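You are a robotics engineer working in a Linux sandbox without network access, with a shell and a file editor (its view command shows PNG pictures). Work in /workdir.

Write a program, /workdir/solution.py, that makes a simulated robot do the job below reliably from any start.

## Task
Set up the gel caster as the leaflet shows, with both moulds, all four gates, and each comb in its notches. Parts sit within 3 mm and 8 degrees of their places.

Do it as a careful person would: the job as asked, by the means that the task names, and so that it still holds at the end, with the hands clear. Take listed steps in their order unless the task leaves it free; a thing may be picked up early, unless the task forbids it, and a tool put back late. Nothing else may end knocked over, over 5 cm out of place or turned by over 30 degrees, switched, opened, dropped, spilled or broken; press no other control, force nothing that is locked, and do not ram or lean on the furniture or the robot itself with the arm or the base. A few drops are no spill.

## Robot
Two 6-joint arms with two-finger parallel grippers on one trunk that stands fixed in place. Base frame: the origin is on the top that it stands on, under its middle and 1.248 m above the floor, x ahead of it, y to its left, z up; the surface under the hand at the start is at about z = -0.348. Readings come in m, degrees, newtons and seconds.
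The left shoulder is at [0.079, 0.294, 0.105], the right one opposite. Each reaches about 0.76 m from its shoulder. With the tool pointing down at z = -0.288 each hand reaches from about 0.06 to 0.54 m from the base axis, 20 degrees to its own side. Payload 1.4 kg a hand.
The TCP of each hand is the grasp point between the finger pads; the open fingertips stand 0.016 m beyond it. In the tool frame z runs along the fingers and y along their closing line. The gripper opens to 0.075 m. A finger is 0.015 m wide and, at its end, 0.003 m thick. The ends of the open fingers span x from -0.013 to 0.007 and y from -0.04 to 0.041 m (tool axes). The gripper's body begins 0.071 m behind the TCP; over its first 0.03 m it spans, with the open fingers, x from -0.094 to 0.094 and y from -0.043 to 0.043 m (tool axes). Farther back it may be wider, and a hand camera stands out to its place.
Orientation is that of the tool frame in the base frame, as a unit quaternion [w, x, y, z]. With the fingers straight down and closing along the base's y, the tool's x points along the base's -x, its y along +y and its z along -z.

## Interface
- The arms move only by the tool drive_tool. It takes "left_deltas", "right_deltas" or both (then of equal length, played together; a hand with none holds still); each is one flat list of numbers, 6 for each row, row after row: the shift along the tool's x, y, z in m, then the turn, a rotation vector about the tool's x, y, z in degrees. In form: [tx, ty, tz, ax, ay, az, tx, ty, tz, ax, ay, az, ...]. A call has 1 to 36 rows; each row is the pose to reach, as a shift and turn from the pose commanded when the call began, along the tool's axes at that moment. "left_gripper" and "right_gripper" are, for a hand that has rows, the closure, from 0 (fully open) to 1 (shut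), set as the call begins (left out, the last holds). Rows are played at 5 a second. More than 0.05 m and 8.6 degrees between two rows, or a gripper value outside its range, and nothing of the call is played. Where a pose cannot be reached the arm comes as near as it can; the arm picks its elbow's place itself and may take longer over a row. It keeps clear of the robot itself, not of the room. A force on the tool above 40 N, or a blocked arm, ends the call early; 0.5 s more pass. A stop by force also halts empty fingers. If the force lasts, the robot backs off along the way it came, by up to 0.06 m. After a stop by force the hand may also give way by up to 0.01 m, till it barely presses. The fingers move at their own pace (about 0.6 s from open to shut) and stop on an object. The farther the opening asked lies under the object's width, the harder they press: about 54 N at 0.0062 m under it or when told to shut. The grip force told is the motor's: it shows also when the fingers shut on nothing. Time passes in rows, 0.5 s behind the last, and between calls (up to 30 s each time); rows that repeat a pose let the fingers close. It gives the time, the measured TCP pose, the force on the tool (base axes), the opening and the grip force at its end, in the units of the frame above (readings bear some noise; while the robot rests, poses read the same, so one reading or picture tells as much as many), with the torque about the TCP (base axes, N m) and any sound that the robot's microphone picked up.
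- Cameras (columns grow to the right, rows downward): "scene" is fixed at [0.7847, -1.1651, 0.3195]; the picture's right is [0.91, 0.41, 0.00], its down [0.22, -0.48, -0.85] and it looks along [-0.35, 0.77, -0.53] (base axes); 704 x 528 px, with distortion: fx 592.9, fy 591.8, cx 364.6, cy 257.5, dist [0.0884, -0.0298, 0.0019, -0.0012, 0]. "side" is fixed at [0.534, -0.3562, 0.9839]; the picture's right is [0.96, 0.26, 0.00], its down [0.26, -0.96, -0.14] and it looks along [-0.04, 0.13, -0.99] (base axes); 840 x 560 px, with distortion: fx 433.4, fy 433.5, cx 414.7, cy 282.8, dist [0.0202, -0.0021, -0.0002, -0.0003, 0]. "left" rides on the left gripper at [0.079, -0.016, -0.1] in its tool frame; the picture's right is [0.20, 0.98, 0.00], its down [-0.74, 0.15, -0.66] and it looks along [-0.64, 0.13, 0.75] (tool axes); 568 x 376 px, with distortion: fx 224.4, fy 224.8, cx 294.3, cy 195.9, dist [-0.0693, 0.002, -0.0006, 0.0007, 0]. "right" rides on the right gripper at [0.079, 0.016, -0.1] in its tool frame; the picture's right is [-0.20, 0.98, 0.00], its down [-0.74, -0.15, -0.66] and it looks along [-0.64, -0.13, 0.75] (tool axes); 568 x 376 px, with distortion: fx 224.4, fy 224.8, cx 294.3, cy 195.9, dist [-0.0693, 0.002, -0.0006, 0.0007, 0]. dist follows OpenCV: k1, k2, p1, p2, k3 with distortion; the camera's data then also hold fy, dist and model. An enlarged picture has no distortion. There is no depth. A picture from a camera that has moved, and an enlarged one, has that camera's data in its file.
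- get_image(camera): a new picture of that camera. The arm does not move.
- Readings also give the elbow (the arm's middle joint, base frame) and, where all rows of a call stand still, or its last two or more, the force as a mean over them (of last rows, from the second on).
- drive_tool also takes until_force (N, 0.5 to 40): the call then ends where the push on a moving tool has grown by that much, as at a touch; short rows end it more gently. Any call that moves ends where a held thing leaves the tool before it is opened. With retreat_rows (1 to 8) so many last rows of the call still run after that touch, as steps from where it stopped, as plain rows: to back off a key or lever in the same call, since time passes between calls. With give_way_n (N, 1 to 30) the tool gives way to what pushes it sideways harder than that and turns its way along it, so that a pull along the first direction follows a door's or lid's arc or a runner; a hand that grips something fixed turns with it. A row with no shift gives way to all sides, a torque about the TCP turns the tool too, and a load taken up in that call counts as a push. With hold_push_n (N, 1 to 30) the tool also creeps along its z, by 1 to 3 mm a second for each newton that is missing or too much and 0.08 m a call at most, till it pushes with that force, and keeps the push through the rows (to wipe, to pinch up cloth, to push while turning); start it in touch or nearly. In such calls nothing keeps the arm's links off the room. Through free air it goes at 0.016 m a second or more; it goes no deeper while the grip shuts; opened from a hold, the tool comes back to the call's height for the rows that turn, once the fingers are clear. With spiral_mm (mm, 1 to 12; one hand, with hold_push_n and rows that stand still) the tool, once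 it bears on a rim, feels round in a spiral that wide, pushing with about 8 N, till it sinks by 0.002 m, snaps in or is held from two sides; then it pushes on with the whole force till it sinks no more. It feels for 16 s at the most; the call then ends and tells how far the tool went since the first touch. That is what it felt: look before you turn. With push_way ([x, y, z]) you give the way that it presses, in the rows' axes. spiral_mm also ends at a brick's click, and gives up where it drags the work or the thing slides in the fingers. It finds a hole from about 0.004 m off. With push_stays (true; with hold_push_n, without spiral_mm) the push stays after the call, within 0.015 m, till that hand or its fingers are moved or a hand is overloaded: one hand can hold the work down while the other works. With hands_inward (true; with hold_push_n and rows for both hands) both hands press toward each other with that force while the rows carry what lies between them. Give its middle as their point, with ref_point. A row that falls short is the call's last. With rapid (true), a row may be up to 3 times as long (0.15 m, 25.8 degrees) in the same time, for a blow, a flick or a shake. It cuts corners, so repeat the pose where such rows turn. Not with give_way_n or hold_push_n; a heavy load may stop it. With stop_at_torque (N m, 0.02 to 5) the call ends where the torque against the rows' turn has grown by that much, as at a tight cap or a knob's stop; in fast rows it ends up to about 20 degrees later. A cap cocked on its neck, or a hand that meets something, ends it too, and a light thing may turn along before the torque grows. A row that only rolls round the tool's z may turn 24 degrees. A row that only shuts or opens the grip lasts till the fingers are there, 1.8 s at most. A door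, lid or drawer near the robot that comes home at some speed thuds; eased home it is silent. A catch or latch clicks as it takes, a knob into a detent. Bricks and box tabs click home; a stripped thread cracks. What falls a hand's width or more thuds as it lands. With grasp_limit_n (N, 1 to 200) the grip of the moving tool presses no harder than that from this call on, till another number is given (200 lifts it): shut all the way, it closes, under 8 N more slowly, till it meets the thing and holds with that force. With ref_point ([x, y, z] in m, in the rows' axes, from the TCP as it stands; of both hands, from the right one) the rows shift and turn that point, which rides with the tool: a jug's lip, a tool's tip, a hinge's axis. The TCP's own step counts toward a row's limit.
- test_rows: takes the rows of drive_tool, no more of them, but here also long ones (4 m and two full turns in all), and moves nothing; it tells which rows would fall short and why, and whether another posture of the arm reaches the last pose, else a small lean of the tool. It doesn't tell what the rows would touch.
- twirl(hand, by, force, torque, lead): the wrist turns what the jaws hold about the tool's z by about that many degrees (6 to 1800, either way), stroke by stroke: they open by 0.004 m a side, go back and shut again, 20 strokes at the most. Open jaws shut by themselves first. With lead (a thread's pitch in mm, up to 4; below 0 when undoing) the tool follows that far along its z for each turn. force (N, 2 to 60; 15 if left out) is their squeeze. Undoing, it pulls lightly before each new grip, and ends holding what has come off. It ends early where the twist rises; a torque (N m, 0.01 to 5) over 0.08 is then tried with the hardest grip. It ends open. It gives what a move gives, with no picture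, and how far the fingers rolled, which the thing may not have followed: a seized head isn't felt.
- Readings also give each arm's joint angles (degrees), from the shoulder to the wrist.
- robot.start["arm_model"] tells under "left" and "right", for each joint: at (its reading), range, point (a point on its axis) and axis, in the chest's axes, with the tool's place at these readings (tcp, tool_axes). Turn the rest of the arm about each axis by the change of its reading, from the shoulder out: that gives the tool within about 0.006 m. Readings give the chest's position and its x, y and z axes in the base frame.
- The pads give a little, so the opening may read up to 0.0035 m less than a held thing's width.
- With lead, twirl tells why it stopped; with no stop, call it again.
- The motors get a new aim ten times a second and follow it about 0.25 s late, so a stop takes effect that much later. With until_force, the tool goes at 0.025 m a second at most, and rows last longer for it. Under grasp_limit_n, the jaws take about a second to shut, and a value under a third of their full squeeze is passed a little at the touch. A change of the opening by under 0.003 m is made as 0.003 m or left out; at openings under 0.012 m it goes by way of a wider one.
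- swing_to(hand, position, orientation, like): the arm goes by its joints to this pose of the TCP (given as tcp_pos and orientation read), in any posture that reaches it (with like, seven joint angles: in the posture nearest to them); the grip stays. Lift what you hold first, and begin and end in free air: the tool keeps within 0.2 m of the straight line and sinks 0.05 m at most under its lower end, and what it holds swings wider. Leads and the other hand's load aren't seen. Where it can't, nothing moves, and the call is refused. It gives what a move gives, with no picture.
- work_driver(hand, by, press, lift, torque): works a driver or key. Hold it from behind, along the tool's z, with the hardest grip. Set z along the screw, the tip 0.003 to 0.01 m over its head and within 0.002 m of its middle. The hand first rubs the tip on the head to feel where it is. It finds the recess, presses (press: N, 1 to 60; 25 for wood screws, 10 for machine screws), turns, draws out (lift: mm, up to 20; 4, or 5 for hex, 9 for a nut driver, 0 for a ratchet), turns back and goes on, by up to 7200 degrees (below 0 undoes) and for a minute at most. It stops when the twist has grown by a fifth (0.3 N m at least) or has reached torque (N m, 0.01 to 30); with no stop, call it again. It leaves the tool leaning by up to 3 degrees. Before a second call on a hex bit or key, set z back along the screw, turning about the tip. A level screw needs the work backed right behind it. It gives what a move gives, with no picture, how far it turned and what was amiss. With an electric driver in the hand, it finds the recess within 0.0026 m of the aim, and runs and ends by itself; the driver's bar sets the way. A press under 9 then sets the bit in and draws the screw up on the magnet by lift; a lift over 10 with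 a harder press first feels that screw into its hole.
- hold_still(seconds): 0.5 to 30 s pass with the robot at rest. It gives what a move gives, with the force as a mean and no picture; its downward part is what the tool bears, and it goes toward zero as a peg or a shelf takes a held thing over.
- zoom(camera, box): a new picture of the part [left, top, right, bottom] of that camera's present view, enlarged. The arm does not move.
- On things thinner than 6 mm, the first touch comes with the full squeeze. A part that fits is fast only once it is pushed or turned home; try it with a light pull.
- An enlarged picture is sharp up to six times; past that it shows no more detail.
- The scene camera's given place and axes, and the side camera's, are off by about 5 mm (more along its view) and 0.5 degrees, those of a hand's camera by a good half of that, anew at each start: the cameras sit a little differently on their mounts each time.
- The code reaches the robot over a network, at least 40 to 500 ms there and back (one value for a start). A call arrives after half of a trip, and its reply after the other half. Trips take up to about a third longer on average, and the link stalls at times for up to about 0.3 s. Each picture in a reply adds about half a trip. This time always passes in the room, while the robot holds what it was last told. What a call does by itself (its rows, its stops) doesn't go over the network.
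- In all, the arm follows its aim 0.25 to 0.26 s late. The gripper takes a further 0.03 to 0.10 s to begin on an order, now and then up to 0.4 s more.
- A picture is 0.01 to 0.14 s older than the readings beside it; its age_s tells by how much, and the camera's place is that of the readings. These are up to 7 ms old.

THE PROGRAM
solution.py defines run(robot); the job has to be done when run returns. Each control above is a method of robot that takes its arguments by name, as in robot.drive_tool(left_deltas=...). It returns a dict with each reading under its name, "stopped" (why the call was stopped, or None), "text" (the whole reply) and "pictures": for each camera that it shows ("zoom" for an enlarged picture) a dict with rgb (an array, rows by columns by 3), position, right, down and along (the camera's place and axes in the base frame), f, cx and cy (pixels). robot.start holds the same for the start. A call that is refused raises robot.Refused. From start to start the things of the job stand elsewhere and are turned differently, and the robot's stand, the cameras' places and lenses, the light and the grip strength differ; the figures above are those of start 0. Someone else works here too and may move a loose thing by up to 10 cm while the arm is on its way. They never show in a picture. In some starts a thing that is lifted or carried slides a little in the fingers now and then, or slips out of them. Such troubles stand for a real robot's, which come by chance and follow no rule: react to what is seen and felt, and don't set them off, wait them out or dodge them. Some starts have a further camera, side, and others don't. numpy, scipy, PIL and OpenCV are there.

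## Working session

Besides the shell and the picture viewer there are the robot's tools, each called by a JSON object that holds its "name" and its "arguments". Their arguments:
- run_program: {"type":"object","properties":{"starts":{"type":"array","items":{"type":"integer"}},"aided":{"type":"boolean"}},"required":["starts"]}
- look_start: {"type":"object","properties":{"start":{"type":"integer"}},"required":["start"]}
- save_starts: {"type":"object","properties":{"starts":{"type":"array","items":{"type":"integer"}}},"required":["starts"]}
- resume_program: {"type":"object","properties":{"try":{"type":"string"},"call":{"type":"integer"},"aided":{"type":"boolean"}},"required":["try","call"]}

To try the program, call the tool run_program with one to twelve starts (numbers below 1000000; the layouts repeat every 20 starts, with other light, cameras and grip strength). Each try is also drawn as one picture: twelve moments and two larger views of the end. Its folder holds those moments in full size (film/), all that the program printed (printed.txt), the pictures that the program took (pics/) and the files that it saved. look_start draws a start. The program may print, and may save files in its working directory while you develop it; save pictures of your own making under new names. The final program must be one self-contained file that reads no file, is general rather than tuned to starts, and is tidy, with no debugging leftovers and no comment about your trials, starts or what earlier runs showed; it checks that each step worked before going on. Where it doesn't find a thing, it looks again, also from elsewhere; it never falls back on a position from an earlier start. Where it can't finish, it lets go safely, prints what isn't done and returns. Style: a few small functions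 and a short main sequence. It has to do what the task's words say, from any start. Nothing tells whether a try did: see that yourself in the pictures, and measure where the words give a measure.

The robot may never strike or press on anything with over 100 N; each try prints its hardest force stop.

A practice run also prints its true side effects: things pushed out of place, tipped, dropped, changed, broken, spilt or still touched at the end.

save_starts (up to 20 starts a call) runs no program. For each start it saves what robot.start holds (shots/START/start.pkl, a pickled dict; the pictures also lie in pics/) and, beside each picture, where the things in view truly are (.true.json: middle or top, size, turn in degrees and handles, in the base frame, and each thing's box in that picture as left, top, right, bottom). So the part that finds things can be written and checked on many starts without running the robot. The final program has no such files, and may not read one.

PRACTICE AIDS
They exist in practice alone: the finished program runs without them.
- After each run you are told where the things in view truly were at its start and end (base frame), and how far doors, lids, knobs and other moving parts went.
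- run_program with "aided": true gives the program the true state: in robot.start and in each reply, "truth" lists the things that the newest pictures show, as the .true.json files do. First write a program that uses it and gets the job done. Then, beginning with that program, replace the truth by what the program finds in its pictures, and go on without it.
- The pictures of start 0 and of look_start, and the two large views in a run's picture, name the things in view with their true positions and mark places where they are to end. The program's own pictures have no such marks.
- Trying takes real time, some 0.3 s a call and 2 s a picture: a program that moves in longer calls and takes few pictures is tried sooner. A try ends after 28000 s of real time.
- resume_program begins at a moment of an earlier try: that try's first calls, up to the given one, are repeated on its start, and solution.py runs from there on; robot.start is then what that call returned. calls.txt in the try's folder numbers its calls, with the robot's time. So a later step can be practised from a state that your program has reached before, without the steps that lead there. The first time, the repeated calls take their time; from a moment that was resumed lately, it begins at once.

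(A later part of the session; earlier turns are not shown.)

View /workdir/runs/044_start8000/film.png

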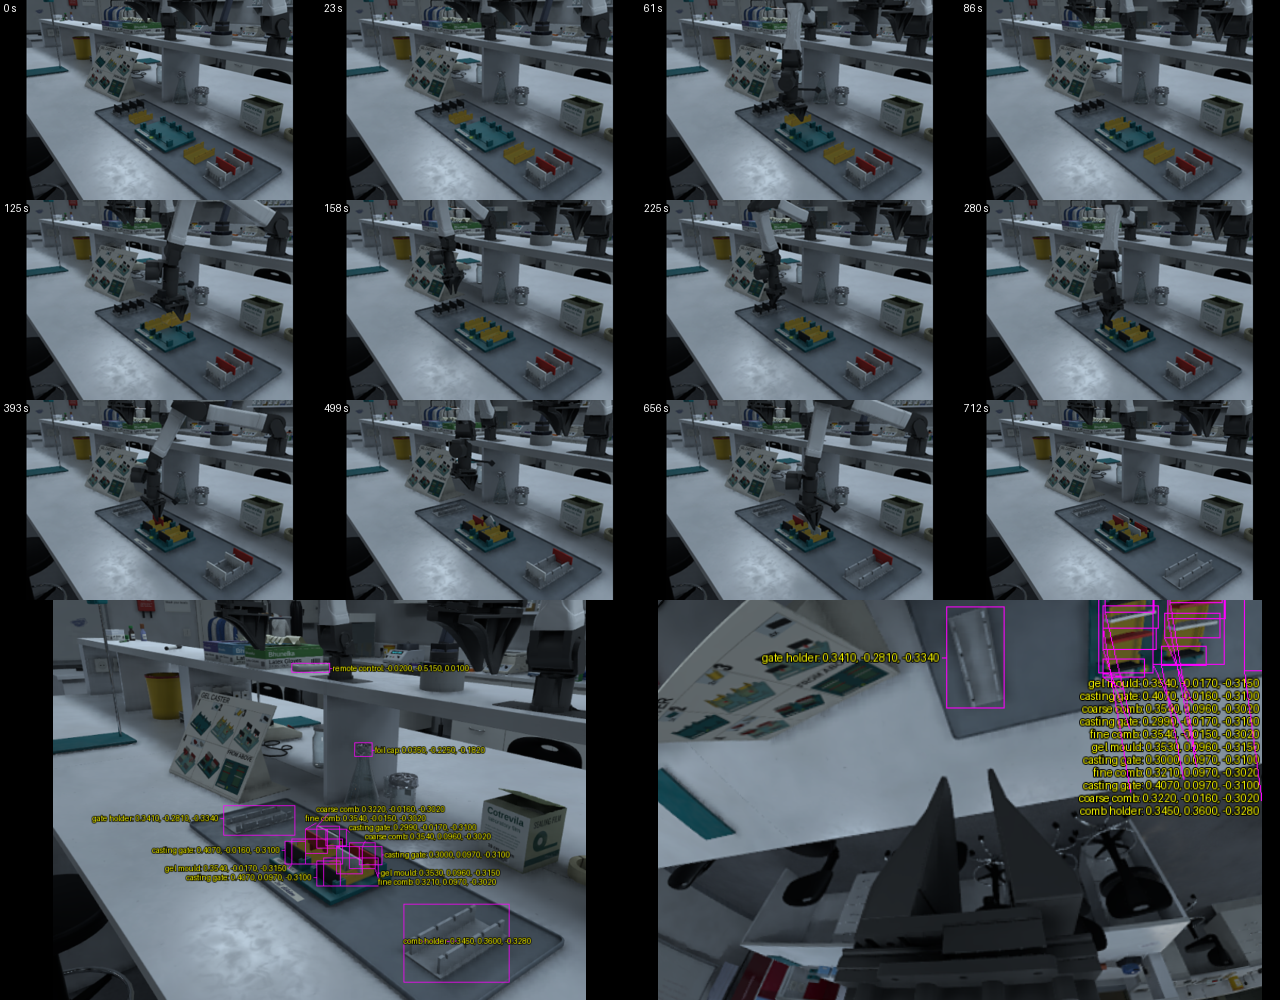

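{"name": "run_program", "arguments": {"starts": [9021,9023,9025,9027,9030,9032,9033,9034,9035,9036,9037,9038]}}

```text
start 9021: the program ran to its end; ended at 575 s after 348 calls; force stops 0; side effects: none; picture: runs/045_start9021/film.png
truly, at the start (base frame, m): gel mould middle [0.353, -0.155, -0.329], turned 90.0 degrees; casting gate middle [0.409, -0.28, -0.316], turned 90.0 degrees; coarse comb middle [0.409, 0.36, -0.315], turned 90.0 degrees; casting gate middle [0.365, -0.28, -0.316], turned 90.0 degrees; fine comb middle [0.365, 0.36, -0.315], turned 90.0 degrees; gel mould middle [0.353, 0.235, -0.329], turned 90.0 degrees; casting gate middle [0.321, -0.28, -0.316], turned 90.0 degrees; fine comb middle [0.277, 0.36, -0.315], turned 90.0 degrees; casting gate middle [0.277, -0.28, -0.316], turned 90.0 degrees; coarse comb middle [0.321, 0.36, -0.315], turned 90.0 degrees; foil cap middle [0.035, -0.225, -0.182], turned -85.0 degrees
truly, at the end (base frame, m): gel mould middle [0.353, -0.016, -0.315], turned 90.0 degrees; casting gate middle [0.407, -0.015, -0.31], turned 90.0 degrees; coarse comb middle [0.353, 0.096, -0.302], turned 90.0 degrees; casting gate middle [0.299, -0.016, -0.31], turned 90.0 degrees; fine comb middle [0.321, 0.097, -0.302], turned 90.0 degrees; gel mould middle [0.353, 0.096, -0.315], turned 90.0 degrees; casting gate middle [0.299, 0.096, -0.31], turned 90.0 degrees; fine comb middle [0.354, -0.016, -0.302], turned 90.0 degrees; casting gate middle [0.407, 0.096, -0.31], turned 90.0 degrees; coarse comb middle [0.321, -0.015, -0.302], turned 90.0 degrees; foil cap middle [0.035, -0.225, -0.182], turned -85.0 degrees; remote control middle [-0.02, -0.515, 0.01], turned -98.0 degrees; comb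 holder middle [0.345, 0.36, -0.328], turned 90.0 degrees; gate holder middle [0.343, -0.28, -0.334], turned 90.0 degrees
truly, parts that move: film box flap turns from 0 (shut) to 120 (open) degrees: 16 at the start, 16 to 16 on the way, 16 at the end; rear unit fourth drawer slides from 0 (shut) to 300 (open) mm: 0 at the start, 0 to 0 on the way, 0 at the end
The gel caster is set up.

start 9023: the program ran to its end; ended at 520 s after 365 calls; force stops 0; side effects: none; picture: runs/045_start9023/film.png
truly, at the start (base frame, m): gel mould middle [0.353, -0.155, -0.329], turned 90.0 degrees; casting gate middle [0.409, -0.28, -0.316], turned 90.0 degrees; coarse comb middle [0.409, 0.36, -0.315], turned 90.0 degrees; casting gate middle [0.365, -0.28, -0.316], turned 90.0 degrees; fine comb middle [0.365, 0.36, -0.315], turned 90.0 degrees; gel mould middle [0.353, 0.235, -0.329], turned 90.0 degrees; casting gate middle [0.321, -0.28, -0.316], turned 90.0 degrees; fine comb middle [0.277, 0.36, -0.315], turned 90.0 degrees; casting gate middle [0.277, -0.28, -0.316], turned 90.0 degrees; coarse comb middle [0.321, 0.36, -0.315], turned 90.0 degrees; foil cap middle [0.035, -0.225, -0.182], turned -85.0 degrees
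truly, at the end (base frame, m): gel mould middle [0.353, -0.016, -0.315], turned 90.0 degrees; casting gate middle [0.407, -0.015, -0.31], turned 90.0 degrees; coarse comb middle [0.353, 0.095, -0.302], turned 90.0 degrees; casting gate middle [0.299, -0.016, -0.31], turned 90.0 degrees; fine comb middle [0.321, 0.096, -0.302], turned 90.0 degrees; gel mould middle [0.353, 0.095, -0.315], turned 90.0 degrees; casting gate middle [0.3, 0.096, -0.31], turned 90.0 degrees; fine comb middle [0.353, -0.015, -0.302], turned 90.0 degrees; casting gate middle [0.406, 0.095, -0.31], turned 90.0 degrees; coarse comb middle [0.321, -0.015, -0.302], turned 90.0 degrees; foil cap middle [0.035, -0.225, -0.182], turned -85.0 degrees; remote control middle [-0.02, -0.515, 0.01], turned -98.0 degrees; comb holder middle [0.346, 0.36, -0.328], turned 90.0 degrees; gate holder middle [0.341, -0.28, -0.334], turned 90.0 degrees
truly, parts that move: film box flap turns from 0 (shut) to 120 (open) degrees: 16 at the start, 16 to 16 on the way, 16 at the end; rear unit fourth drawer slides from 0 (shut) to 300 (open) mm: 0 at the start, 0 to 0 on the way, 0 at the end
The gel caster is set up.

start 9025: the program ran to its end; ended at 550 s after 366 calls; force stops 0; side effects: none; picture: runs/045_start9025/film.png
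truly, at the start (base frame, m): gel mould middle [0.353, -0.155, -0.329], turned 90.0 degrees; casting gate middle [0.409, -0.28, -0.316], turned 90.0 degrees; coarse comb middle [0.409, 0.36, -0.315], turned 90.0 degrees; casting gate middle [0.365, -0.28, -0.316], turned 90.0 degrees; fine comb middle [0.365, 0.36, -0.315], turned 90.0 degrees; gel mould middle [0.353, 0.235, -0.329], turned 90.0 degrees; casting gate middle [0.321, -0.28, -0.316], turned 90.0 degrees; fine comb middle [0.277, 0.36, -0.315], turned 90.0 degrees; casting gate middle [0.277, -0.28, -0.316], turned 90.0 degrees; coarse comb middle [0.321, 0.36, -0.315], turned 90.0 degrees; foil cap middle [0.035, -0.225, -0.182], turned -85.0 degrees
truly, at the end (base frame, m): gel mould middle [0.353, -0.016, -0.315], turned 90.0 degrees; casting gate middle [0.407, -0.015, -0.31], turned 90.0 degrees; coarse comb middle [0.353, 0.095, -0.302], turned 90.0 degrees; casting gate middle [0.299, -0.016, -0.31], turned 90.0 degrees; fine comb middle [0.321, 0.096, -0.302], turned 90.0 degrees; gel mould middle [0.353, 0.096, -0.315], turned 90.0 degrees; casting gate middle [0.299, 0.095, -0.31], turned 90.0 degrees; fine comb middle [0.353, -0.015, -0.302], turned 90.0 degrees; casting gate middle [0.407, 0.096, -0.31], turned 90.0 degrees; coarse comb middle [0.321, -0.015, -0.302], turned 90.0 degrees; foil cap middle [0.035, -0.225, -0.182], turned -85.0 degrees; remote control middle [-0.02, -0.515, 0.01], turned -98.0 degrees; comb holder middle [0.341, 0.36, -0.328], turned 90.0 degrees; gate holder middle [0.344, -0.28, -0.334], turned 90.0 degrees
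truly, parts that move: film box flap turns from 0 (shut) to 120 (open) degrees: 16 at the start, 16 to 16 on the way, 16 at the end
The gel caster is set up.

start 9027: the program ran to its end; ended at 476 s after 344 calls; force stops 0; side effects: none; picture: runs/045_start9027/film.png
truly, at the start (base frame, m): gel mould middle [0.353, -0.155, -0.329], turned 90.0 degrees; casting gate middle [0.409, -0.28, -0.316], turned 90.0 degrees; coarse comb middle [0.409, 0.36, -0.315], turned 90.0 degrees; casting gate middle [0.365, -0.28, -0.316], turned 90.0 degrees; fine comb middle [0.365, 0.36, -0.315], turned 90.0 degrees; gel mould middle [0.353, 0.235, -0.329], turned 90.0 degrees; casting gate middle [0.321, -0.28, -0.316], turned 90.0 degrees; fine comb middle [0.277, 0.36, -0.315], turned 90.0 degrees; casting gate middle [0.277, -0.28, -0.316], turned 90.0 degrees; coarse comb middle [0.321, 0.36, -0.315], turned 90.0 degrees; foil cap middle [0.035, -0.225, -0.182], turned -85.0 degrees
truly, at the end (base frame, m): gel mould middle [0.354, -0.016, -0.315], turned 90.0 degrees; casting gate middle [0.407, -0.016, -0.31], turned 90.0 degrees; coarse comb middle [0.354, 0.096, -0.302], turned 90.0 degrees; casting gate middle [0.299, -0.017, -0.31], turned 90.0 degrees; fine comb middle [0.322, 0.096, -0.302], turned 90.0 degrees; gel mould middle [0.354, 0.096, -0.315], turned 90.0 degrees; casting gate middle [0.3, 0.096, -0.31], turned 90.0 degrees; fine comb middle [0.354, -0.016, -0.302], turned 90.0 degrees; casting gate middle [0.407, 0.096, -0.31], turned 90.0 degrees; coarse comb middle [0.322, -0.016, -0.302], turned 90.0 degrees; foil cap middle [0.035, -0.225, -0.182], turned -85.0 degrees; remote control middle [-0.02, -0.515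, 0.01], turned -98.0 degrees; comb holder middle [0.343, 0.36, -0.328], turned 90.0 degrees; gate holder middle [0.343, -0.28, -0.334], turned 90.0 degrees
truly, parts that move: film box flap turns from 0 (shut) to 120 (open) degrees: 16 at the start, 16 to 16 on the way, 16 at the end
The gel caster is set up.

start 9030: the program ran to its end; ended at 683 s after 418 calls; force stops 0; side effects: none; picture: runs/045_start9030/film.png
truly, at the start (base frame, m): gel mould middle [0.353, -0.155, -0.329], turned 90.0 degrees; casting gate middle [0.409, -0.28, -0.316], turned 90.0 degrees; coarse comb middle [0.409, 0.36, -0.315], turned 90.0 degrees; casting gate middle [0.365, -0.28, -0.316], turned 90.0 degrees; fine comb middle [0.365, 0.36, -0.315], turned 90.0 degrees; gel mould middle [0.353, 0.235, -0.329], turned 90.0 degrees; casting gate middle [0.321, -0.28, -0.316], turned 90.0 degrees; fine comb middle [0.277, 0.36, -0.315], turned 90.0 degrees; casting gate middle [0.277, -0.28, -0.316], turned 90.0 degrees; coarse comb middle [0.321, 0.36, -0.315], turned 90.0 degrees; foil cap middle [0.035, -0.225, -0.182], turned -85.0 degrees
truly, at the end (base frame, m): gel mould middle [0.354, -0.017, -0.315], turned 90.0 degrees; casting gate middle [0.407, -0.016, -0.31], turned 90.0 degrees; coarse comb middle [0.354, 0.096, -0.302], turned 90.0 degrees; casting gate middle [0.299, -0.016, -0.31], turned 90.0 degrees; fine comb middle [0.353, -0.014, -0.302], turned -90.0 degrees; gel mould middle [0.354, 0.096, -0.315], turned 90.0 degrees; casting gate middle [0.3, 0.097, -0.31], turned 90.0 degrees; fine comb middle [0.322, 0.097, -0.302], turned 90.0 degrees; casting gate middle [0.407, 0.097, -0.31], turned 90.0 degrees; coarse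 comb middle [0.321, -0.015, -0.302], turned 90.0 degrees; foil cap middle [0.035, -0.225, -0.182], turned -85.0 degrees; remote control middle [-0.02, -0.515, 0.01], turned -98.0 degrees; gate holder middle [0.347, -0.28, -0.334], turned 90.0 degrees; comb holder middle [0.345, 0.36, -0.328], turned 90.0 degrees
truly, parts that move: film box flap turns from 0 (shut) to 120 (open) degrees: 16 at the start, 16 to 16 on the way, 16 at the end
The gel caster is set up.

start 9032: the program ran to its end; ended at 481 s after 340 calls; force stops 0; side effects: none; picture: runs/045_start9032/film.png
truly, at the start (base frame, m): gel mould middle [0.353, -0.155, -0.329], turned 90.0 degrees; casting gate middle [0.409, -0.28, -0.316], turned 90.0 degrees; coarse comb middle [0.409, 0.36, -0.315], turned 90.0 degrees; casting gate middle [0.365, -0.28, -0.316], turned 90.0 degrees; fine comb middle [0.365, 0.36, -0.315], turned 90.0 degrees; gel mould middle [0.353, 0.235, -0.329], turned 90.0 degrees; casting gate middle [0.321, -0.28, -0.316], turned 90.0 degrees; fine comb middle [0.277, 0.36, -0.315], turned 90.0 degrees; casting gate middle [0.277, -0.28, -0.316], turned 90.0 degrees; coarse comb middle [0.321, 0.36, -0.315], turned 90.0 degrees; foil cap middle [0.035, -0.225, -0.182], turned -85.0 degrees
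truly, at the end (base frame, m): gel mould middle [0.354, -0.015, -0.315], turned 90.0 degrees; casting gate middle [0.407, -0.015, -0.31], turned 90.0 degrees; coarse comb middle [0.353, 0.096, -0.302], turned 90.0 degrees; casting gate middle [0.299, -0.016, -0.31], turned 90.0 degrees; fine comb middle [0.321, 0.096, -0.302], turned 90.0 degrees; gel mould middle [0.353, 0.096, -0.315], turned 90.0 degrees; casting gate middle [0.3, 0.096, -0.31], turned 90.0 degrees; fine comb middle [0.354, -0.015, -0.302], turned 90.0 degrees; casting gate middle [0.407, 0.095, -0.31], turned 90.0 degrees; coarse comb middle [0.321, -0.015, -0.302], turned 90.0 degrees; foil cap middle [0.035, -0.225, -0.182], turned -85.0 degrees; remote control up key middle [-0.018, -0.503, 0.021], slid to -0.0 (shut 0.0, open 0.001); remote control middle [-0.02, -0.515, 0.01], turned -98.0 degrees; remote control timer key middle [-0.022, -0.527, 0.021], slid to -0.0 (shut 0.0, open 0.001); comb holder middle [0.345, 0.36, -0.328], turned 90.0 degrees; gate holder middle [0.343, -0.28, -0.334], turned 90.0 degrees
truly, parts that move: remote control up key slides from 0 (shut) to 1 (open) mm: -0 at the start, -0 to -0 on the way, -0 at the end; remote control timer key slides from 0 (shut) to 1 (open) mm: -0 at the start, -0 to -0 on the way, -0 at the end; film box flap turns from 0 (shut) to 120 (open) degrees: 16 at the start, 16 to 16 on the way, 16 at the end; rear unit fourth drawer slides from 0 (shut) to 300 (open) mm: 0 at the start, 0 to 0 on the way, 0 at the end
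The gel caster is set up.

start 9033: the program ran to its end; ended at 668 s after 355 calls; force stops 0; side effects: none; picture: runs/045_start9033/film.png
truly, at the start (base frame, m): gel mould middle [0.353, -0.155, -0.329], turned 90.0 degrees; casting gate middle [0.409, -0.28, -0.316], turned 90.0 degrees; coarse comb middle [0.409, 0.36, -0.315], turned 90.0 degrees; casting gate middle [0.365, -0.28, -0.316], turned 90.0 degrees; fine comb middle [0.365, 0.36, -0.315], turned 90.0 degrees; gel mould middle [0.353, 0.235, -0.329], turned 90.0 degrees; casting gate middle [0.321, -0.28, -0.316], turned 90.0 degrees; fine comb middle [0.277, 0.36, -0.315], turned 90.0 degrees; casting gate middle [0.277, -0.28, -0.316], turned 90.0 degrees; coarse comb middle [0.321, 0.36, -0.315], turned 90.0 degrees; foil cap middle [0.035, -0.225, -0.182], turned -85.0 degrees
truly, at the end (base frame, m): gel mould middle [0.353, -0.016, -0.315], turned 90.0 degrees; casting gate middle [0.407, -0.016, -0.31], turned 90.0 degrees; coarse comb middle [0.354, 0.095, -0.302], turned 90.0 degrees; casting gate middle [0.3, -0.017, -0.31], turned 90.0 degrees; fine comb middle [0.353, -0.015, -0.302], turned 90.0 degrees; gel mould middle [0.354, 0.096, -0.315], turned 90.0 degrees; casting gate middle [0.3, 0.097, -0.31], turned 90.0 degrees; fine comb middle [0.321, 0.097, -0.302], turned 90.0 degrees; casting gate middle [0.407, 0.096, -0.31], turned 90.0 degrees; coarse comb middle [0.321, -0.015, -0.302], turned 90.0 degrees; foil cap middle [0.035, -0.225, -0.182], turned -85.0 degrees; remote control middle [-0.02, -0.515, 0.01], turned -98.0 degrees; gate holder middle [0.345, -0.28, -0.334], turned 90.0 degrees; comb holder middle [0.342, 0.36, -0.328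], turned 90.0 degrees
truly, parts that move: film box flap turns from 0 (shut) to 120 (open) degrees: 16 at the start, 16 to 16 on the way, 16 at the end; rear unit fourth drawer slides from 0 (shut) to 300 (open) mm: 0 at the start, 0 to 0 on the way, 0 at the end
The gel caster is set up.

start 9034: the program ran to its end; ended at 522 s after 355 calls; force stops 0; side effects: none; picture: runs/045_start9034/film.png
truly, at the start (base frame, m): gel mould middle [0.353, -0.105, -0.329], turned 90.0 degrees; casting gate middle [0.409, -0.23, -0.316], turned 90.0 degrees; coarse comb middle [0.409, 0.41, -0.315], turned 90.0 degrees; casting gate middle [0.365, -0.23, -0.316], turned 90.0 degrees; fine comb middle [0.365, 0.41, -0.315], turned 90.0 degrees; gel mould middle [0.353, 0.285, -0.329], turned 90.0 degrees; casting gate middle [0.321, -0.23, -0.316], turned 90.0 degrees; fine comb middle [0.277, 0.41, -0.315], turned 90.0 degrees; casting gate middle [0.277, -0.23, -0.316], turned 90.0 degrees; coarse comb middle [0.321, 0.41, -0.315], turned 90.0 degrees; foil cap middle [0.035, -0.175, -0.182], turned -85.0 degrees
truly, at the end (base frame, m): gel mould middle [0.354, 0.034, -0.315], turned 90.0 degrees; casting gate middle [0.3, 0.034, -0.31], turned 90.0 degrees; coarse comb middle [0.322, 0.035, -0.302], turned 90.0 degrees; casting gate middle [0.406, 0.033, -0.31], turned 90.0 degrees; fine comb middle [0.354, 0.034, -0.302], turned 90.0 degrees; gel mould middle [0.353, 0.146, -0.315], turned 90.0 degrees; casting gate middle [0.299, 0.145, -0.31], turned 90.0 degrees; fine comb middle [0.321, 0.146, -0.302], turned 90.0 degrees; casting gate middle [0.407, 0.147, -0.31], turned 90.0 degrees; coarse comb middle [0.353, 0.146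, -0.302], turned 90.0 degrees; foil cap middle [0.035, -0.175, -0.182], turned -85.0 degrees; remote control power key middle [-0.001, -0.456, 0.021], slid to -0.0 (shut 0.0, open 0.001); remote control mode key middle [-0.002, -0.468, 0.021], slid to -0.0 (shut 0.0, open 0.001); remote control up key middle [-0.018, -0.453, 0.021], slid to -0.0 (shut 0.0, open 0.001); remote control fan key middle [-0.004, -0.479, 0.021], slid to -0.0 (shut 0.0, open 0.001); remote control swing key middle [-0.02, -0.465, 0.021], slid to -0.0 (shut 0.0, open 0.001)
truly, parts that move: remote control power key slides from 0 (shut) to 1 (open) mm: -0 at the start, -0 to -0 on the way, -0 at the end; remote control mode key slides from 0 (shut) to 1 (open) mm: -0 at the start, -0 to -0 on the way, -0 at the end; remote control up key slides from 0 (shut) to 1 (open) mm: -0 at the start, -0 to -0 on the way, -0 at the end; remote control fan key slides from 0 (shut) to 1 (open) mm: -0 at the start, -0 to -0 on the way, -0 at the end; remote control swing key slides from 0 (shut) to 1 (open) mm: -0 at the start, -0 to -0 on the way, -0 at the end; film box flap turns from 0 (shut) to 120 (open) degrees: 16 at the start, 16 to 16 on the way, 16 at the end; rear unit fourth drawer slides from 0 (shut) to 300 (open) mm: 0 at the start, 0 to 0 on the way, 0 at the end
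The gel caster is set up.

start 9035: the program ran to its end; ended at 606 s after 375 calls; force stops 0; side effects: none; picture: runs/045_start9035/film.png
truly, at the start (base frame, m): gel mould middle [0.353, -0.155, -0.329], turned 90.0 degrees; casting gate middle [0.409, -0.28, -0.316], turned 90.0 degrees; coarse comb middle [0.409, 0.36, -0.315], turned 90.0 degrees; casting gate middle [0.365, -0.28, -0.316], turned 90.0 degrees; fine comb middle [0.365, 0.36, -0.315], turned 90.0 degrees; gel mould middle [0.353, 0.235, -0.329], turned 90.0 degrees; casting gate middle [0.321, -0.28, -0.316], turned 90.0 degrees; fine comb middle [0.277, 0.36, -0.315], turned 90.0 degrees; casting gate middle [0.277, -0.28, -0.316], turned 90.0 degrees; coarse comb middle [0.321, 0.36, -0.315], turned 90.0 degrees; foil cap middle [0.035, -0.225, -0.182], turned -85.0 degrees
truly, at the end (base frame, m): gel mould middle [0.354, -0.016, -0.315], turned 90.0 degrees; casting gate middle [0.406, -0.016, -0.31], turned 90.0 degrees; coarse comb middle [0.353, 0.097, -0.302], turned 90.0 degrees; casting gate middle [0.3, -0.017, -0.31], turned 90.0 degrees; fine comb middle [0.322, 0.096, -0.302], turned 90.0 degrees; gel mould middle [0.354, 0.096, -0.315], turned 90.0 degrees; casting gate middle [0.3, 0.097, -0.31], turned 90.0 degrees; fine comb middle [0.353, -0.016, -0.302], turned 90.0 degrees; casting gate middle [0.407, 0.097, -0.31], turned 90.0 degrees; coarse comb middle [0.322, -0.016, -0.302], turned 90.0 degrees; foil cap middle [0.035, -0.225, -0.182], turned -85.0 degrees; remote control middle [-0.02, -0.515, 0.01], turned -98.0 degrees; comb holder middle [0.341, 0.36, -0.328], turned 90.0 degrees; gate holder middle [0.342, -0.28, -0.334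], turned 90.0 degrees
truly, parts that move: film box flap turns from 0 (shut) to 120 (open) degrees: 16 at the start, 16 to 16 on the way, 16 at the end
The gel caster is set up.

start 9036: the program ran to its end; ended at 545 s after 342 calls; force stops 0; side effects: none; picture: runs/045_start9036/film.png
truly, at the start (base frame, m): gel mould middle [0.353, -0.155, -0.329], turned 90.0 degrees; casting gate middle [0.409, -0.28, -0.316], turned 90.0 degrees; coarse comb middle [0.409, 0.36, -0.315], turned 90.0 degrees; casting gate middle [0.365, -0.28, -0.316], turned 90.0 degrees; fine comb middle [0.365, 0.36, -0.315], turned 90.0 degrees; gel mould middle [0.353, 0.235, -0.329], turned 90.0 degrees; casting gate middle [0.321, -0.28, -0.316], turned 90.0 degrees; fine comb middle [0.277, 0.36, -0.315], turned 90.0 degrees; casting gate middle [0.277, -0.28, -0.316], turned 90.0 degrees; coarse comb middle [0.321, 0.36, -0.315], turned 90.0 degrees; foil cap middle [0.035, -0.225, -0.182], turned -85.0 degrees
truly, at the end (base frame, m): gel mould middle [0.353, -0.016, -0.315], turned 90.0 degrees; casting gate middle [0.406, -0.017, -0.31], turned 90.0 degrees; coarse comb middle [0.354, 0.096, -0.302], turned 90.0 degrees; casting gate middle [0.3, -0.016, -0.31], turned 90.0 degrees; fine comb middle [0.353, -0.016, -0.302], turned 90.0 degrees; gel mould middle [0.354, 0.097, -0.315], turned 90.0 degrees; casting gate middle [0.299, 0.096, -0.31], turned 90.0 degrees; fine comb middle [0.322, 0.096, -0.302], turned 90.0 degrees; casting gate middle [0.407, 0.097, -0.31], turned 90.0 degrees; coarse comb middle [0.321, -0.017, -0.302], turned 90.0 degrees; foil cap middle [0.035, -0.225, -0.182], turned -85.0 degrees; comb holder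 middle [0.346, 0.36, -0.328], turned 90.0 degrees; remote control middle [-0.02, -0.515, 0.01], turned -98.0 degrees; gate holder middle [0.342, -0.28, -0.334], turned 90.0 degrees
truly, parts that move: film box flap turns from 0 (shut) to 120 (open) degrees: 16 at the start, 16 to 16 on the way, 16 at the end
The gel caster is set up.

start 9037: the program ran to its end; ended at 493 s after 348 calls; force stops 0; side effects: none; picture: runs/045_start9037/film.png
truly, at the start (base frame, m): gel mould middle [0.353, -0.155, -0.329], turned 90.0 degrees; casting gate middle [0.409, -0.28, -0.316], turned 90.0 degrees; coarse comb middle [0.409, 0.36, -0.315], turned 90.0 degrees; casting gate middle [0.365, -0.28, -0.316], turned 90.0 degrees; fine comb middle [0.365, 0.36, -0.315], turned 90.0 degrees; gel mould middle [0.353, 0.235, -0.329], turned 90.0 degrees; casting gate middle [0.321, -0.28, -0.316], turned 90.0 degrees; fine comb middle [0.277, 0.36, -0.315], turned 90.0 degrees; casting gate middle [0.277, -0.28, -0.316], turned 90.0 degrees; coarse comb middle [0.321, 0.36, -0.315], turned 90.0 degrees; foil cap middle [0.035, -0.225, -0.182], turned -85.0 degrees
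truly, at the end (base frame, m): gel mould middle [0.353, -0.016, -0.315], turned 90.0 degrees; casting gate middle [0.407, -0.017, -0.31], turned 90.0 degrees; coarse comb middle [0.354, 0.096, -0.302], turned 90.0 degrees; casting gate middle [0.299, -0.017, -0.31], turned 90.0 degrees; fine comb middle [0.353, -0.016, -0.302], turned 90.0 degrees; gel mould middle [0.354, 0.095, -0.315], turned 90.0 degrees; casting gate middle [0.3, 0.096, -0.31], turned 90.0 degrees; fine comb middle [0.322, 0.096, -0.302], turned 90.0 degrees; casting gate middle [0.407, 0.096, -0.31], turned 90.0 degrees; coarse comb middle [0.321, -0.016, -0.302], turned 90.0 degrees; foil cap middle [0.035, -0.225, -0.182], turned -85.0 degrees; remote control middle [-0.02, -0.515, 0.01], turned -98.0 degrees; comb holder middle [0.341, 0.36, -0.328], turned 90.0 degrees; gate holder middle [0.345, -0.28, -0.334], turned 90.0 degrees
truly, parts that move: film box flap turns from 0 (shut) to 120 (open) degrees: 16 at the start, 16 to 16 on the way, 16 at the end; rear unit fourth drawer slides from 0 (shut) to 300 (open) mm: 0 at the start, 0 to 0 on the way, 0 at the end
The gel caster is set up.

start 9038: the program ran to its end; ended at 548 s after 379 calls; force stops 0; side effects: none; picture: runs/045_start9038/film.png
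truly, at the start (base frame, m): gel mould middle [0.353, -0.155, -0.329], turned 90.0 degrees; casting gate middle [0.409, -0.28, -0.316], turned 90.0 degrees; coarse comb middle [0.409, 0.36, -0.315], turned 90.0 degrees; casting gate middle [0.365, -0.28, -0.316], turned 90.0 degrees; fine comb middle [0.365, 0.36, -0.315], turned 90.0 degrees; gel mould middle [0.353, 0.235, -0.329], turned 90.0 degrees; casting gate middle [0.321, -0.28, -0.316], turned 90.0 degrees; fine comb middle [0.277, 0.36, -0.315], turned 90.0 degrees; casting gate middle [0.277, -0.28, -0.316], turned 90.0 degrees; coarse comb middle [0.321, 0.36, -0.315], turned 90.0 degrees; foil cap middle [0.035, -0.225, -0.182], turned -85.0 degrees
truly, at the end (base frame, m): gel mould middle [0.354, -0.016, -0.315], turned 90.0 degrees; casting gate middle [0.407, -0.017, -0.31], turned 90.0 degrees; coarse comb middle [0.353, 0.096, -0.302], turned 90.0 degrees; casting gate middle [0.299, -0.016, -0.31], turned 90.0 degrees; fine comb middle [0.353, -0.016, -0.302], turned 90.0 degrees; gel mould middle [0.354, 0.096, -0.315], turned 90.0 degrees; casting gate middle [0.299, 0.097, -0.31], turned 90.0 degrees; fine comb middle [0.322, 0.097, -0.302], turned 90.0 degrees; casting gate middle [0.406, 0.097, -0.31], turned 90.0 degrees; coarse comb middle [0.322, -0.016, -0.302], turned 90.0 degrees; foil cap middle [0.035, -0.225, -0.182], turned -85.0 degrees; remote control middle [-0.02, -0.515, 0.01], turned -98.0 degrees; comb holder middle [0.341, 0.36, -0.328], turned 91.0 degrees; gate holder middle [0.344, -0.28, -0.334], turned 90.0 degrees
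truly, parts that move: film box flap turns from 0 (shut) to 120 (open) degrees: 16 at the start, 16 to 16 on the way, 16 at the end; rear unit fourth drawer slides from 0 (shut) to 300 (open) mm: 0 at the start, 0 to 0 on the way, 0 at the end
The gel caster is set up.
```

View /workdir/runs/045_start9030/film.png

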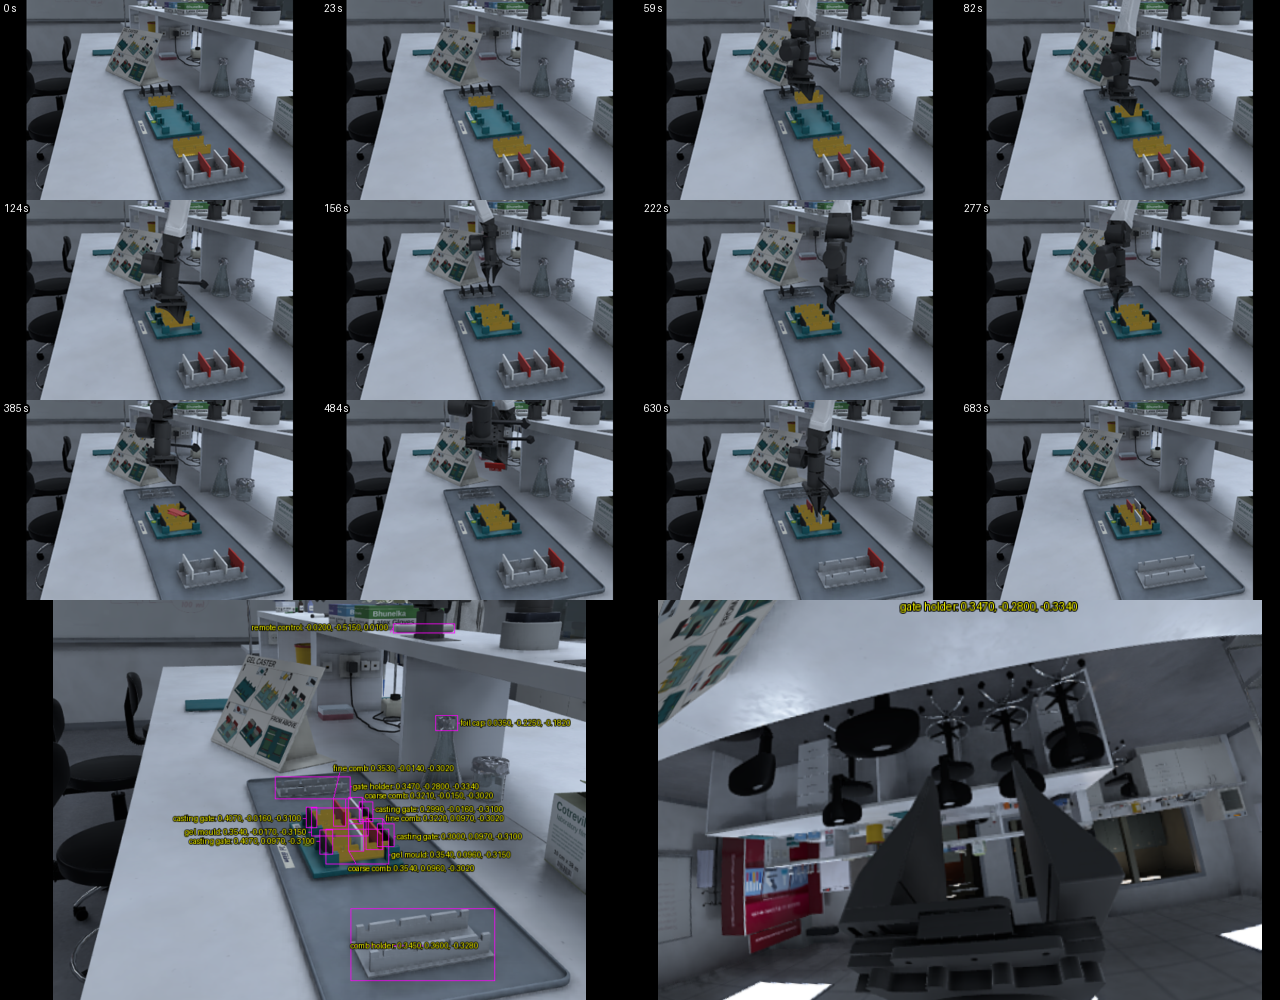

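```bash
cd /workdir && cmp solution.py main_v10.py && cmp solution.py runs/045_start9030/solution.py && echo same; for d in runs/044_* runs/045_*; do echo "$d calls=$(wc -l < $d/calls.txt) kinds=$(awk '{print $4}' $d/calls.txt | sort | uniq -c | tr -s ' \n' ' ') | $(tail -1 $d/printed.txt)"; done; ls runs/045_start9030/pics | wc -l; ls runs/045_start9030/pics | head -20; ls runs/045_start9030/film
```

```text
same
runs/044_start513 calls=349 kinds= 194 drive_tool 155 zoom  | The gel caster is set up.
runs/044_start647 calls=368 kinds= 204 drive_tool 164 zoom  | The gel caster is set up.
runs/044_start7013 calls=373 kinds= 208 drive_tool 165 zoom  | The gel caster is set up.
runs/044_start8000 calls=441 kinds= 251 drive_tool 190 zoom  | The gel caster is set up.
runs/044_start9000 calls=355 kinds= 197 drive_tool 158 zoom  | The gel caster is set up.
runs/044_start9002 calls=375 kinds= 212 drive_tool 163 zoom  | The gel caster is set up.
runs/044_start9004 calls=416 kinds= 235 drive_tool 181 zoom  | The gel caster is set up.
runs/044_start9006 calls=392 kinds= 219 drive_tool 173 zoom  | The gel caster is set up.
runs/044_start9008 calls=360 kinds= 199 drive_tool 161 zoom  | The gel caster is set up.
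runs/044_start9009 calls=401 kinds= 224 drive_tool 177 zoom  | The gel caster is set up.
runs/044_start9011 calls=403 kinds= 227 drive_tool 176 zoom  | The gel caster is set up.
runs/044_start9019 calls=350 kinds= 197 drive_tool 153 zoom  | The gel caster is set up.
runs/045_start9021 calls=348 kinds= 194 drive_tool 154 zoom  | The gel caster is set up.
runs/045_start9023 calls=365 kinds= 201 drive_tool 164 zoom  | The gel caster is set up.
runs/045_start9025 calls=366 kinds= 203 drive_tool 163 zoom  | The gel caster is set up.
runs/045_start9027 calls=344 kinds= 192 drive_tool 152 zoom  | The gel caster is set up.
runs/045_start9030 calls=418 kinds= 237 drive_tool 181 zoom  | The gel caster is set up.
runs/045_start9032 calls=340 kinds= 190 drive_tool 150 zoom  | The gel caster is set up.
runs/045_start9033 calls=355 kinds= 197 drive_tool 158 zoom  | The gel caster is set up.
runs/045_start9034 calls=355 kinds= 199 drive_tool 156 zoom  | The gel caster is set up.
runs/045_start9035 calls=375 kinds= 214 drive_tool 161 zoom  | The gel caster is set up.
runs/045_start9036 calls=342 kinds= 191 drive_tool 151 zoom  | The gel caster is set up.
runs/045_start9037 calls=348 kinds= 194 drive_tool 154 zoom  | The gel caster is set up.
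runs/045_start9038 calls=379 kinds= 212 drive_tool 167 zoom  | The gel caster is set up.
370
000_left.json
000_left.png
000_right.json
000_right.png
000_scene.json
000_scene.png
000_side.json
000_side.png
001_zoom.json
001_zoom.png
002_zoom.json
002_zoom.png
003_zoom.json
003_zoom.png
004_zoom.json
004_zoom.png
005_zoom.json
005_zoom.png
007_zoom.json
007_zoom.png
00_0s.png
01_23s.png
02_59s.png
03_82s.png
04_124s.png
05_156s.png
06_222s.png
07_277s.png
08_385s.png
09_484s.png
10_630s.png
11_683s.png
```

```bash
cd /workdir && sed -n 1,330p solution.py
```

```text
"""Set up the gel caster as its leaflet shows: two moulds, then four gates, then four combs.

Things are found by fitting their edges to pictures. A hand's camera guides each pick and each
insertion, and every part is measured in its seat before the next one is fetched.
"""
import itertools
from collections import namedtuple
from contextlib import suppress

import cv2
import numpy as np
from numpy.linalg import inv, norm
from scipy.ndimage import maximum_filter
from scipy.optimize import linear_sum_assignment
from scipy.spatial import ConvexHull
from scipy.spatial.transform import Rotation

MM, DEG = 0.001, np.pi / 180
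UNITS = np.array([MM] * 3 + [DEG] * 3)
MATCH, GOOD, CLEAR = 0.58, 0.65, 0.68  # shares of a shape's edges that a picture has to show
RED = 1.35  # red over green, above which a comb is a fine one


class Trouble(Exception):
    """A step did not work."""


class Dropped(Trouble):
    """A part left the fingers."""


class Lost(Trouble):
    """A thing is not where it was."""


# ---------------------------------------------------------------- poses

def pose(xyz=(0, 0, 0), turn=(0, 0, 0)):
    T = np.eye(4)
    T[:3, :3] = Rotation.from_rotvec(turn).as_matrix()
    T[:3, 3] = xyz
    return T


def at(x=0, y=0, z=0, rx=0, ry=0, rz=0):
    """A pose from millimetres and degrees."""
    return pose(*np.split(UNITS * (x, y, z, rx, ry, rz), 2))


def twist(T):
    return np.r_[T[:3, 3], Rotation.from_matrix(T[:3, :3]).as_rotvec()]


def gap(a, b):
    """Pose b as seen from pose a, in millimetres and degrees."""
    return twist(inv(a) @ b) / UNITS


def apply(T, points):
    return points @ T[:3, :3].T + T[:3, 3]


def raised(T, height):
    return at(z=height) @ T


def shift(things, motion):
    for thing in things:
        thing.pose = motion @ thing.pose


# ---------------------------------------------------------------- shapes (mm)

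class Shape:
    """A union of convex solids, with points sampled along its edges."""

    def __init__(self, solids, step=2.0, rounding=0.0):
        self.rounding = rounding * MM
        solids = [np.array(s, float) * MM for s in solids]
        hulls = [np.unique(ConvexHull(s).equations.round(7) + 0.0, axis=0) for s in solids]
        self.corners = np.vstack(solids)
        self.planes = np.tile([0, 0, 0, -1.0], (len(hulls), max(map(len, hulls)), 1))
        samples = []
        for k, (corners, planes) in enumerate(zip(solids, hulls)):
            self.planes[k, :len(planes)] = planes
            on = abs(corners @ planes[:, :3].T + planes[:, 3]) < 1e-6
            for i, j in itertools.combinations(range(len(corners)), 2):
                faces, span = planes[on[i] & on[j], :3], corners[j] - corners[i]
                count = round(norm(span) / (step * MM))
                if len(faces) == 2:
                    samples += [[corners[i] + span * (n + 0.5) / count, span / norm(span), *faces]
                                for n in range(count)]
        samples = np.array(samples)
        outward = np.linalg.pinv(samples[:, 2:]) * 0.05 * MM
        filled = sum(self.contains(samples[:, 0] + outward @ side) * 1
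                     for side in ((1, 1), (1, -1), (-1, 1)))
        self.edges = samples[filled % 2 == 0]

    def contains(self, points):
        return (self.planes[..., :3] @ points.T + self.planes[..., 3:] < 0).all(1).any(0)

    def outline(self, eye):
        """The edge points, moved out to where the rounded edges are seen from the eye."""
        points, normals = self.edges[:, 0], self.edges[:, 2:]
        facing = (normals * (eye - points)[:, None]).sum(2)
        mix = np.where(facing.prod(1, keepdims=True) < 0, abs(facing[:, ::-1]), 1)
        outward = (normals * mix[..., None]).sum(1)
        return points + self.rounding * outward / norm(outward, axis=1, keepdims=True)

    def hides(self, points, eye):
        """Which points this shape covers as seen from the eye."""
        start = self.planes[..., :3] @ points.T + self.planes[..., 3:] + 0.02 * MM
        end = (self.planes[..., :3] @ eye + self.planes[..., 3])[..., None]
        with np.errstate(divide="ignore", invalid="ignore"):
            t = start / (start - end)
        enter = np.where(start > 0, np.where(end < 0, t, 2), 0).max(1)
        leave = np.where((start <= 0) & (end > 0), t, 1).min(1)
        return (enter < leave).any(0)


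def box(xs, ys, zs):
    return list(itertools.product(xs, ys, zs))


def both(value):
    return -value, value


def notched_wall(xs, length, notches, foot, top):
    """A wall along y with 8 mm deep notches, their mouths chamfered."""
    solids = [box(xs, both(length), (foot, top - 8))]
    ends = [-length, *(y + s for y in notches for s in both(2.85)), length]
    for y0, y1 in zip(ends[::2], ends[1::2]):
        tooth = box(xs, (y0, y1), (top - 8,))
        for y, inward in ((y0, 1.5), (y1, -1.5)):
            free = abs(y) == length
            tooth += box(xs, (y,), (top,)) if free else (
                box(xs, (y,), (top - 1.5,)) + box(xs, (y + inward,), (top,)))
        solids.append(tooth)
    return solids


def caster_shape():
    solids = [box(both(107.15), (-87.45, 69.35), (3.4, 13.75))]
    for bay, end in itertools.product(both(BAY), both(1)):
        solids.append(box((bay - 30, bay + 30), (end * 50.4, end * 56.3), (13, 16.7)))
        for side in both(1):
            post = [box((34.8, 41), (41.5, 65.5), (13,)) + box((34.8,), (41.5, 65.5), (36.5,))
                    + box((36.3, 41), (41.5, 65.5), (38,))]
            for slot, mouth, far in ((50.7, 49.2, 41.5), (56.3, 57.8, 65.5)):
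                post.append(box((29.6, 34.8), (slot, far), (13,)) + box((29.6, 34.8), (slot,), (36.5,))
                            + box((29.6, 34.8), (mouth, far), (38,)))
            solids += [np.array(s) * (side, end, 1) + (bay, 0, 0) for s in post]
    return Shape(solids)


def mould_shape():
    walls = [s for side in both(1) for s in notched_wall((side * 25, side * 29), 50, (-32, 0, 32), 1.2, 30)]
    return Shape([box(both(25), both(50), (1.2, 3.9))] + walls, 1.5)


def rack_shape(top):
    walls = [s for side in both(1) for s in notched_wall((side * 25, side * 30), 80, RACK_SLOTS, 2, top)]
    return Shape([box(both(35.4), both(84.5), (0.4, 2.7))] + walls)


def finger_shape(side):
    levels = [box((6.5, back), (side * inner, side * outer), (z,)) for z, back, inner, outer in
              ((15.5, -5.15, -0.15, 2.88), (-11.3, -29, 0.74, 7.45), (-46.5, -59.4, 2.94, 21.8), (-70, -80, 3, 26))]
    return Shape([a + b for a, b in zip(levels, levels[1:])], 1.0)


BAY, PITCH = 56, 44
RACK_SLOTS = PITCH * np.arange(-1.5, 2)
SHAPES = {
    "caster": caster_shape(),
    "mould": mould_shape(),
    "gate": Shape([box(both(34), both(2.35), (1.6, 32.4)) + box(both(32.4), both(2.35), (0, 34))], 1.0),
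    "fine comb": Shape([box(both(36.2), both(1.7), (0.8, 27.2))], 1.0, 0.8),
    "teeth": Shape([box(both(22), both(0.8), (-16.2, 3))], 0.7),
    "gate rack": rack_shape(20),
    "comb rack": rack_shape(32),
    "finger+": finger_shape(1),
    "finger-": finger_shape(-1),
    "palm": Shape([box((-94, 120), both(45), (-140, -62))], 8.0),
}
SHAPES["coarse comb"] = SHAPES["fine comb"]
TINTS = {  # weights of log red, green and blue that make a thing stand out from the tray
    "caster": (-1.8, 1.8, 0),
    "mould": (1, 0, -1),
    "gate": (-0.5, -0.5, -0.5),
    "fine comb": (1.3, -1.3, 0),
    "coarse comb": (0.7, 0.7, 0.7),
}


class Thing:
    def __init__(self, kind, T):
        self.kind, self.shape, self.pose = kind, SHAPES[kind], T
        self.height = (self.shape.corners[:, 2].max() + self.shape.rounding) / MM
        self.base, self.handled = self, False

    @property
    def middle(self):
        return self.pose @ at(z=self.height / 2)

    @property
    def stray(self):
        """Whether this is a gate or comb that has fallen."""
        return self.base is self and self.kind.endswith(("gate", "comb"))

    @property
    def whole(self):
        """This thing, and its teeth if it is a comb."""
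        return [self, Thing("teeth", self.pose)] if self.kind.endswith("comb") else [self]

    @property
    def points(self):
        return apply(self.pose, self.shape.edges[:, 0])

    def contains(self, points):
        return self.shape.contains(apply(inv(self.pose), points))

    def width(self, grip):
        """Its width between the fingers of a tool that has this pose on it."""
        return round((np.ptp(self.shape.corners @ grip[:3, 1]) + 2 * self.shape.rounding) / MM)

    def moved(self, motion):
        return Thing(self.kind, motion @ self.pose)


def jaws(tool, opening):
    return [Thing("finger" + sign, tool @ at(y=side * opening / 2)) for sign, side in (("+", 1), ("-", -1))]


# ---------------------------------------------------------------- seeing

class View:
    """An enlarged picture, and the pose of its camera."""

    def __init__(self, picture):
        self.rgb, self.f = picture["rgb"], picture["f"]
        self.centre = np.array([picture["cx"], picture["cy"]])
        self.size = np.array(self.rgb.shape[1::-1])
        axes = np.array([picture[k] for k in ("right", "down", "along")]).T
        self.pose = pose(picture["position"], Rotation.from_matrix(axes).as_rotvec())
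        self.tone = cv2.GaussianBlur(10 * np.sqrt(self.rgb.astype(np.float32) + 4), (0, 0), 0.8)

    def project(self, points):
        local = apply(inv(self.pose), points)
        return self.f * local[..., :2] / np.maximum(local[..., 2:], 1e-3) + self.centre

    def shows(self, points, cover):
        """Indices of the points that lie in the picture and are not covered."""
        pixels = self.project(points)
        keep = np.flatnonzero(((pixels > 3) & (pixels < self.size - 4)).all(1))
        for thing in cover:
            back = inv(thing.pose)
            keep = keep[~thing.shape.hides(apply(back, points[keep]), apply(back, self.pose[:3, 3]))]
        return keep

    def edges(self, things, cover=()):
        """The things' visible edge points and their directions, in the room."""
        points = np.vstack([apply(t.pose, t.shape.outline((inv(t.pose) @ self.pose)[:3, 3])) for t in things])
        ways = np.vstack([t.shape.edges[:, 1] @ t.pose[:3, :3].T for t in things])
        keep = self.shows(points, [*things, *cover])
        return points[keep], ways[keep]

    def trace(self, points, ways):
        """Where edge points fall in the picture, and the unit normals of their edges."""
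        pixels = self.project(points)
        along = self.project(points + 1e-4 * ways) - pixels
        along /= norm(along, axis=1, keepdims=True) + 1e-12
        return pixels, along[:, ::-1] * (-1, 1)

    def colours(self, plate, cover):
        """The colours seen on the upper part of a gate or comb."""
        points = apply(plate.pose @ at(z=plate.height), np.array(box(range(-32, 33, 4), (0,), (-8, -5, -2))) * MM)
        u, v = np.round(self.project(points[self.shows(points, cover)])).astype(int).T
        return self.rgb[v, u] + 8.0

    def redness(self, comb, cover):
        """How red a comb's bar looks: about 1 for a white one, 2 for a red one."""
        red, green, _ = self.colours(comb, cover).T
        return np.percentile(red / green, 70) if len(red) > 4 else RED

    def has(self, plate, cover):
        """Whether a plate's place shows its colour: black for a gate, white or red for a comb."""
        colours = self.colours(plate, cover)
        grey = colours.max(1) < 1.8 * colours.min(1)
        dark = colours.max(1) < 0.75 * (np.median(self.rgb.max(2)) + 8)
        hits = {"gate": grey & dark, "coarse comb": grey & ~dark, "fine comb": colours[:, 0] > RED * colours[:, 1]}
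        return hits[plate.kind].sum() > max(10, len(colours) / 2)

    def log_colours(self, blur):
        return cv2.GaussianBlur(np.log(self.rgb + np.float32(8)), (0, 0), blur)

    def patches(self, kind, cover):
        """The outlines of the patches that stand out in a plate's colour. Cut ones merge with what cuts them."""
        colours = self.log_colours(0.8)
        tint = colours @ np.float32(TINTS[kind])
        tint = (tint - np.median(tint)) * ((np.ptp(colours, axis=2) < 0.5) | (kind == "fine comb"))
        for thing in cover:
            cv2.fillConvexPoly(tint, cv2.convexHull(np.int32(self.project(apply(thing.pose, thing.shape.corners)))), 9)
        tint[:4] = tint[-4:] = tint[:, :4] = tint[:, -4:] = 9
        for least in (0.1, 0.2, 0.35, 0.6, 0.9, 1.15, 1.4):
            mask = cv2.morphologyEx(np.uint8(tint > least), cv2.MORPH_OPEN, None)
            for outline in cv2.findContours(mask, cv2.RETR_LIST, cv2.CHAIN_APPROX_SIMPLE)[0]:
                if cv2.contourArea(outline, True) < -300:
                    yield outline[:, 0]

    def edge_maps(self):
        """How much each pixel stands out as an edge, for eight directions."""
        smooth = cv2.GaussianBlur(self.tone, (0, 0), 1.0)
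        du, dv = (cv2.Sobel(smooth, -1, *d) / 8 for d in ((1, 0), (0, 1)))
        slopes = [norm(du * np.cos(a) + dv * np.sin(a), axis=2) for a in np.arange(8) * np.pi / 8]
        maps = []
        for k in range(8):
            edge = np.maximum(slopes[k] - 0.7 * slopes[k - 4], 0).astype(np.float32)
            edge = cv2.GaussianBlur(edge / (edge + 1.5), (0, 0), 2.0)
            maps.append(np.pad((edge - cv2.blur(edge, (31, 31)))[1:-1, 1:-1], 1))
        return np.array(maps)

    def offsets(self, pixels, across, blur):
        """Distance along each normal to the picture's edges nearby, and how sure it is."""
        steps = np.arange(-int(3 * blur) - 4, int(3 * blur) + 5)
        line = pixels[:, None] + steps[:, None] * across[:, None]
        along = (across[:, ::-1] * (-1, 1))[:, None]
        tone = sum(sample(self.tone, line + s * along) for s in range(-2, 3)) / 5
        slope = norm(tone[:, 2:] - tone[:, :-2], axis=2) / 2
```

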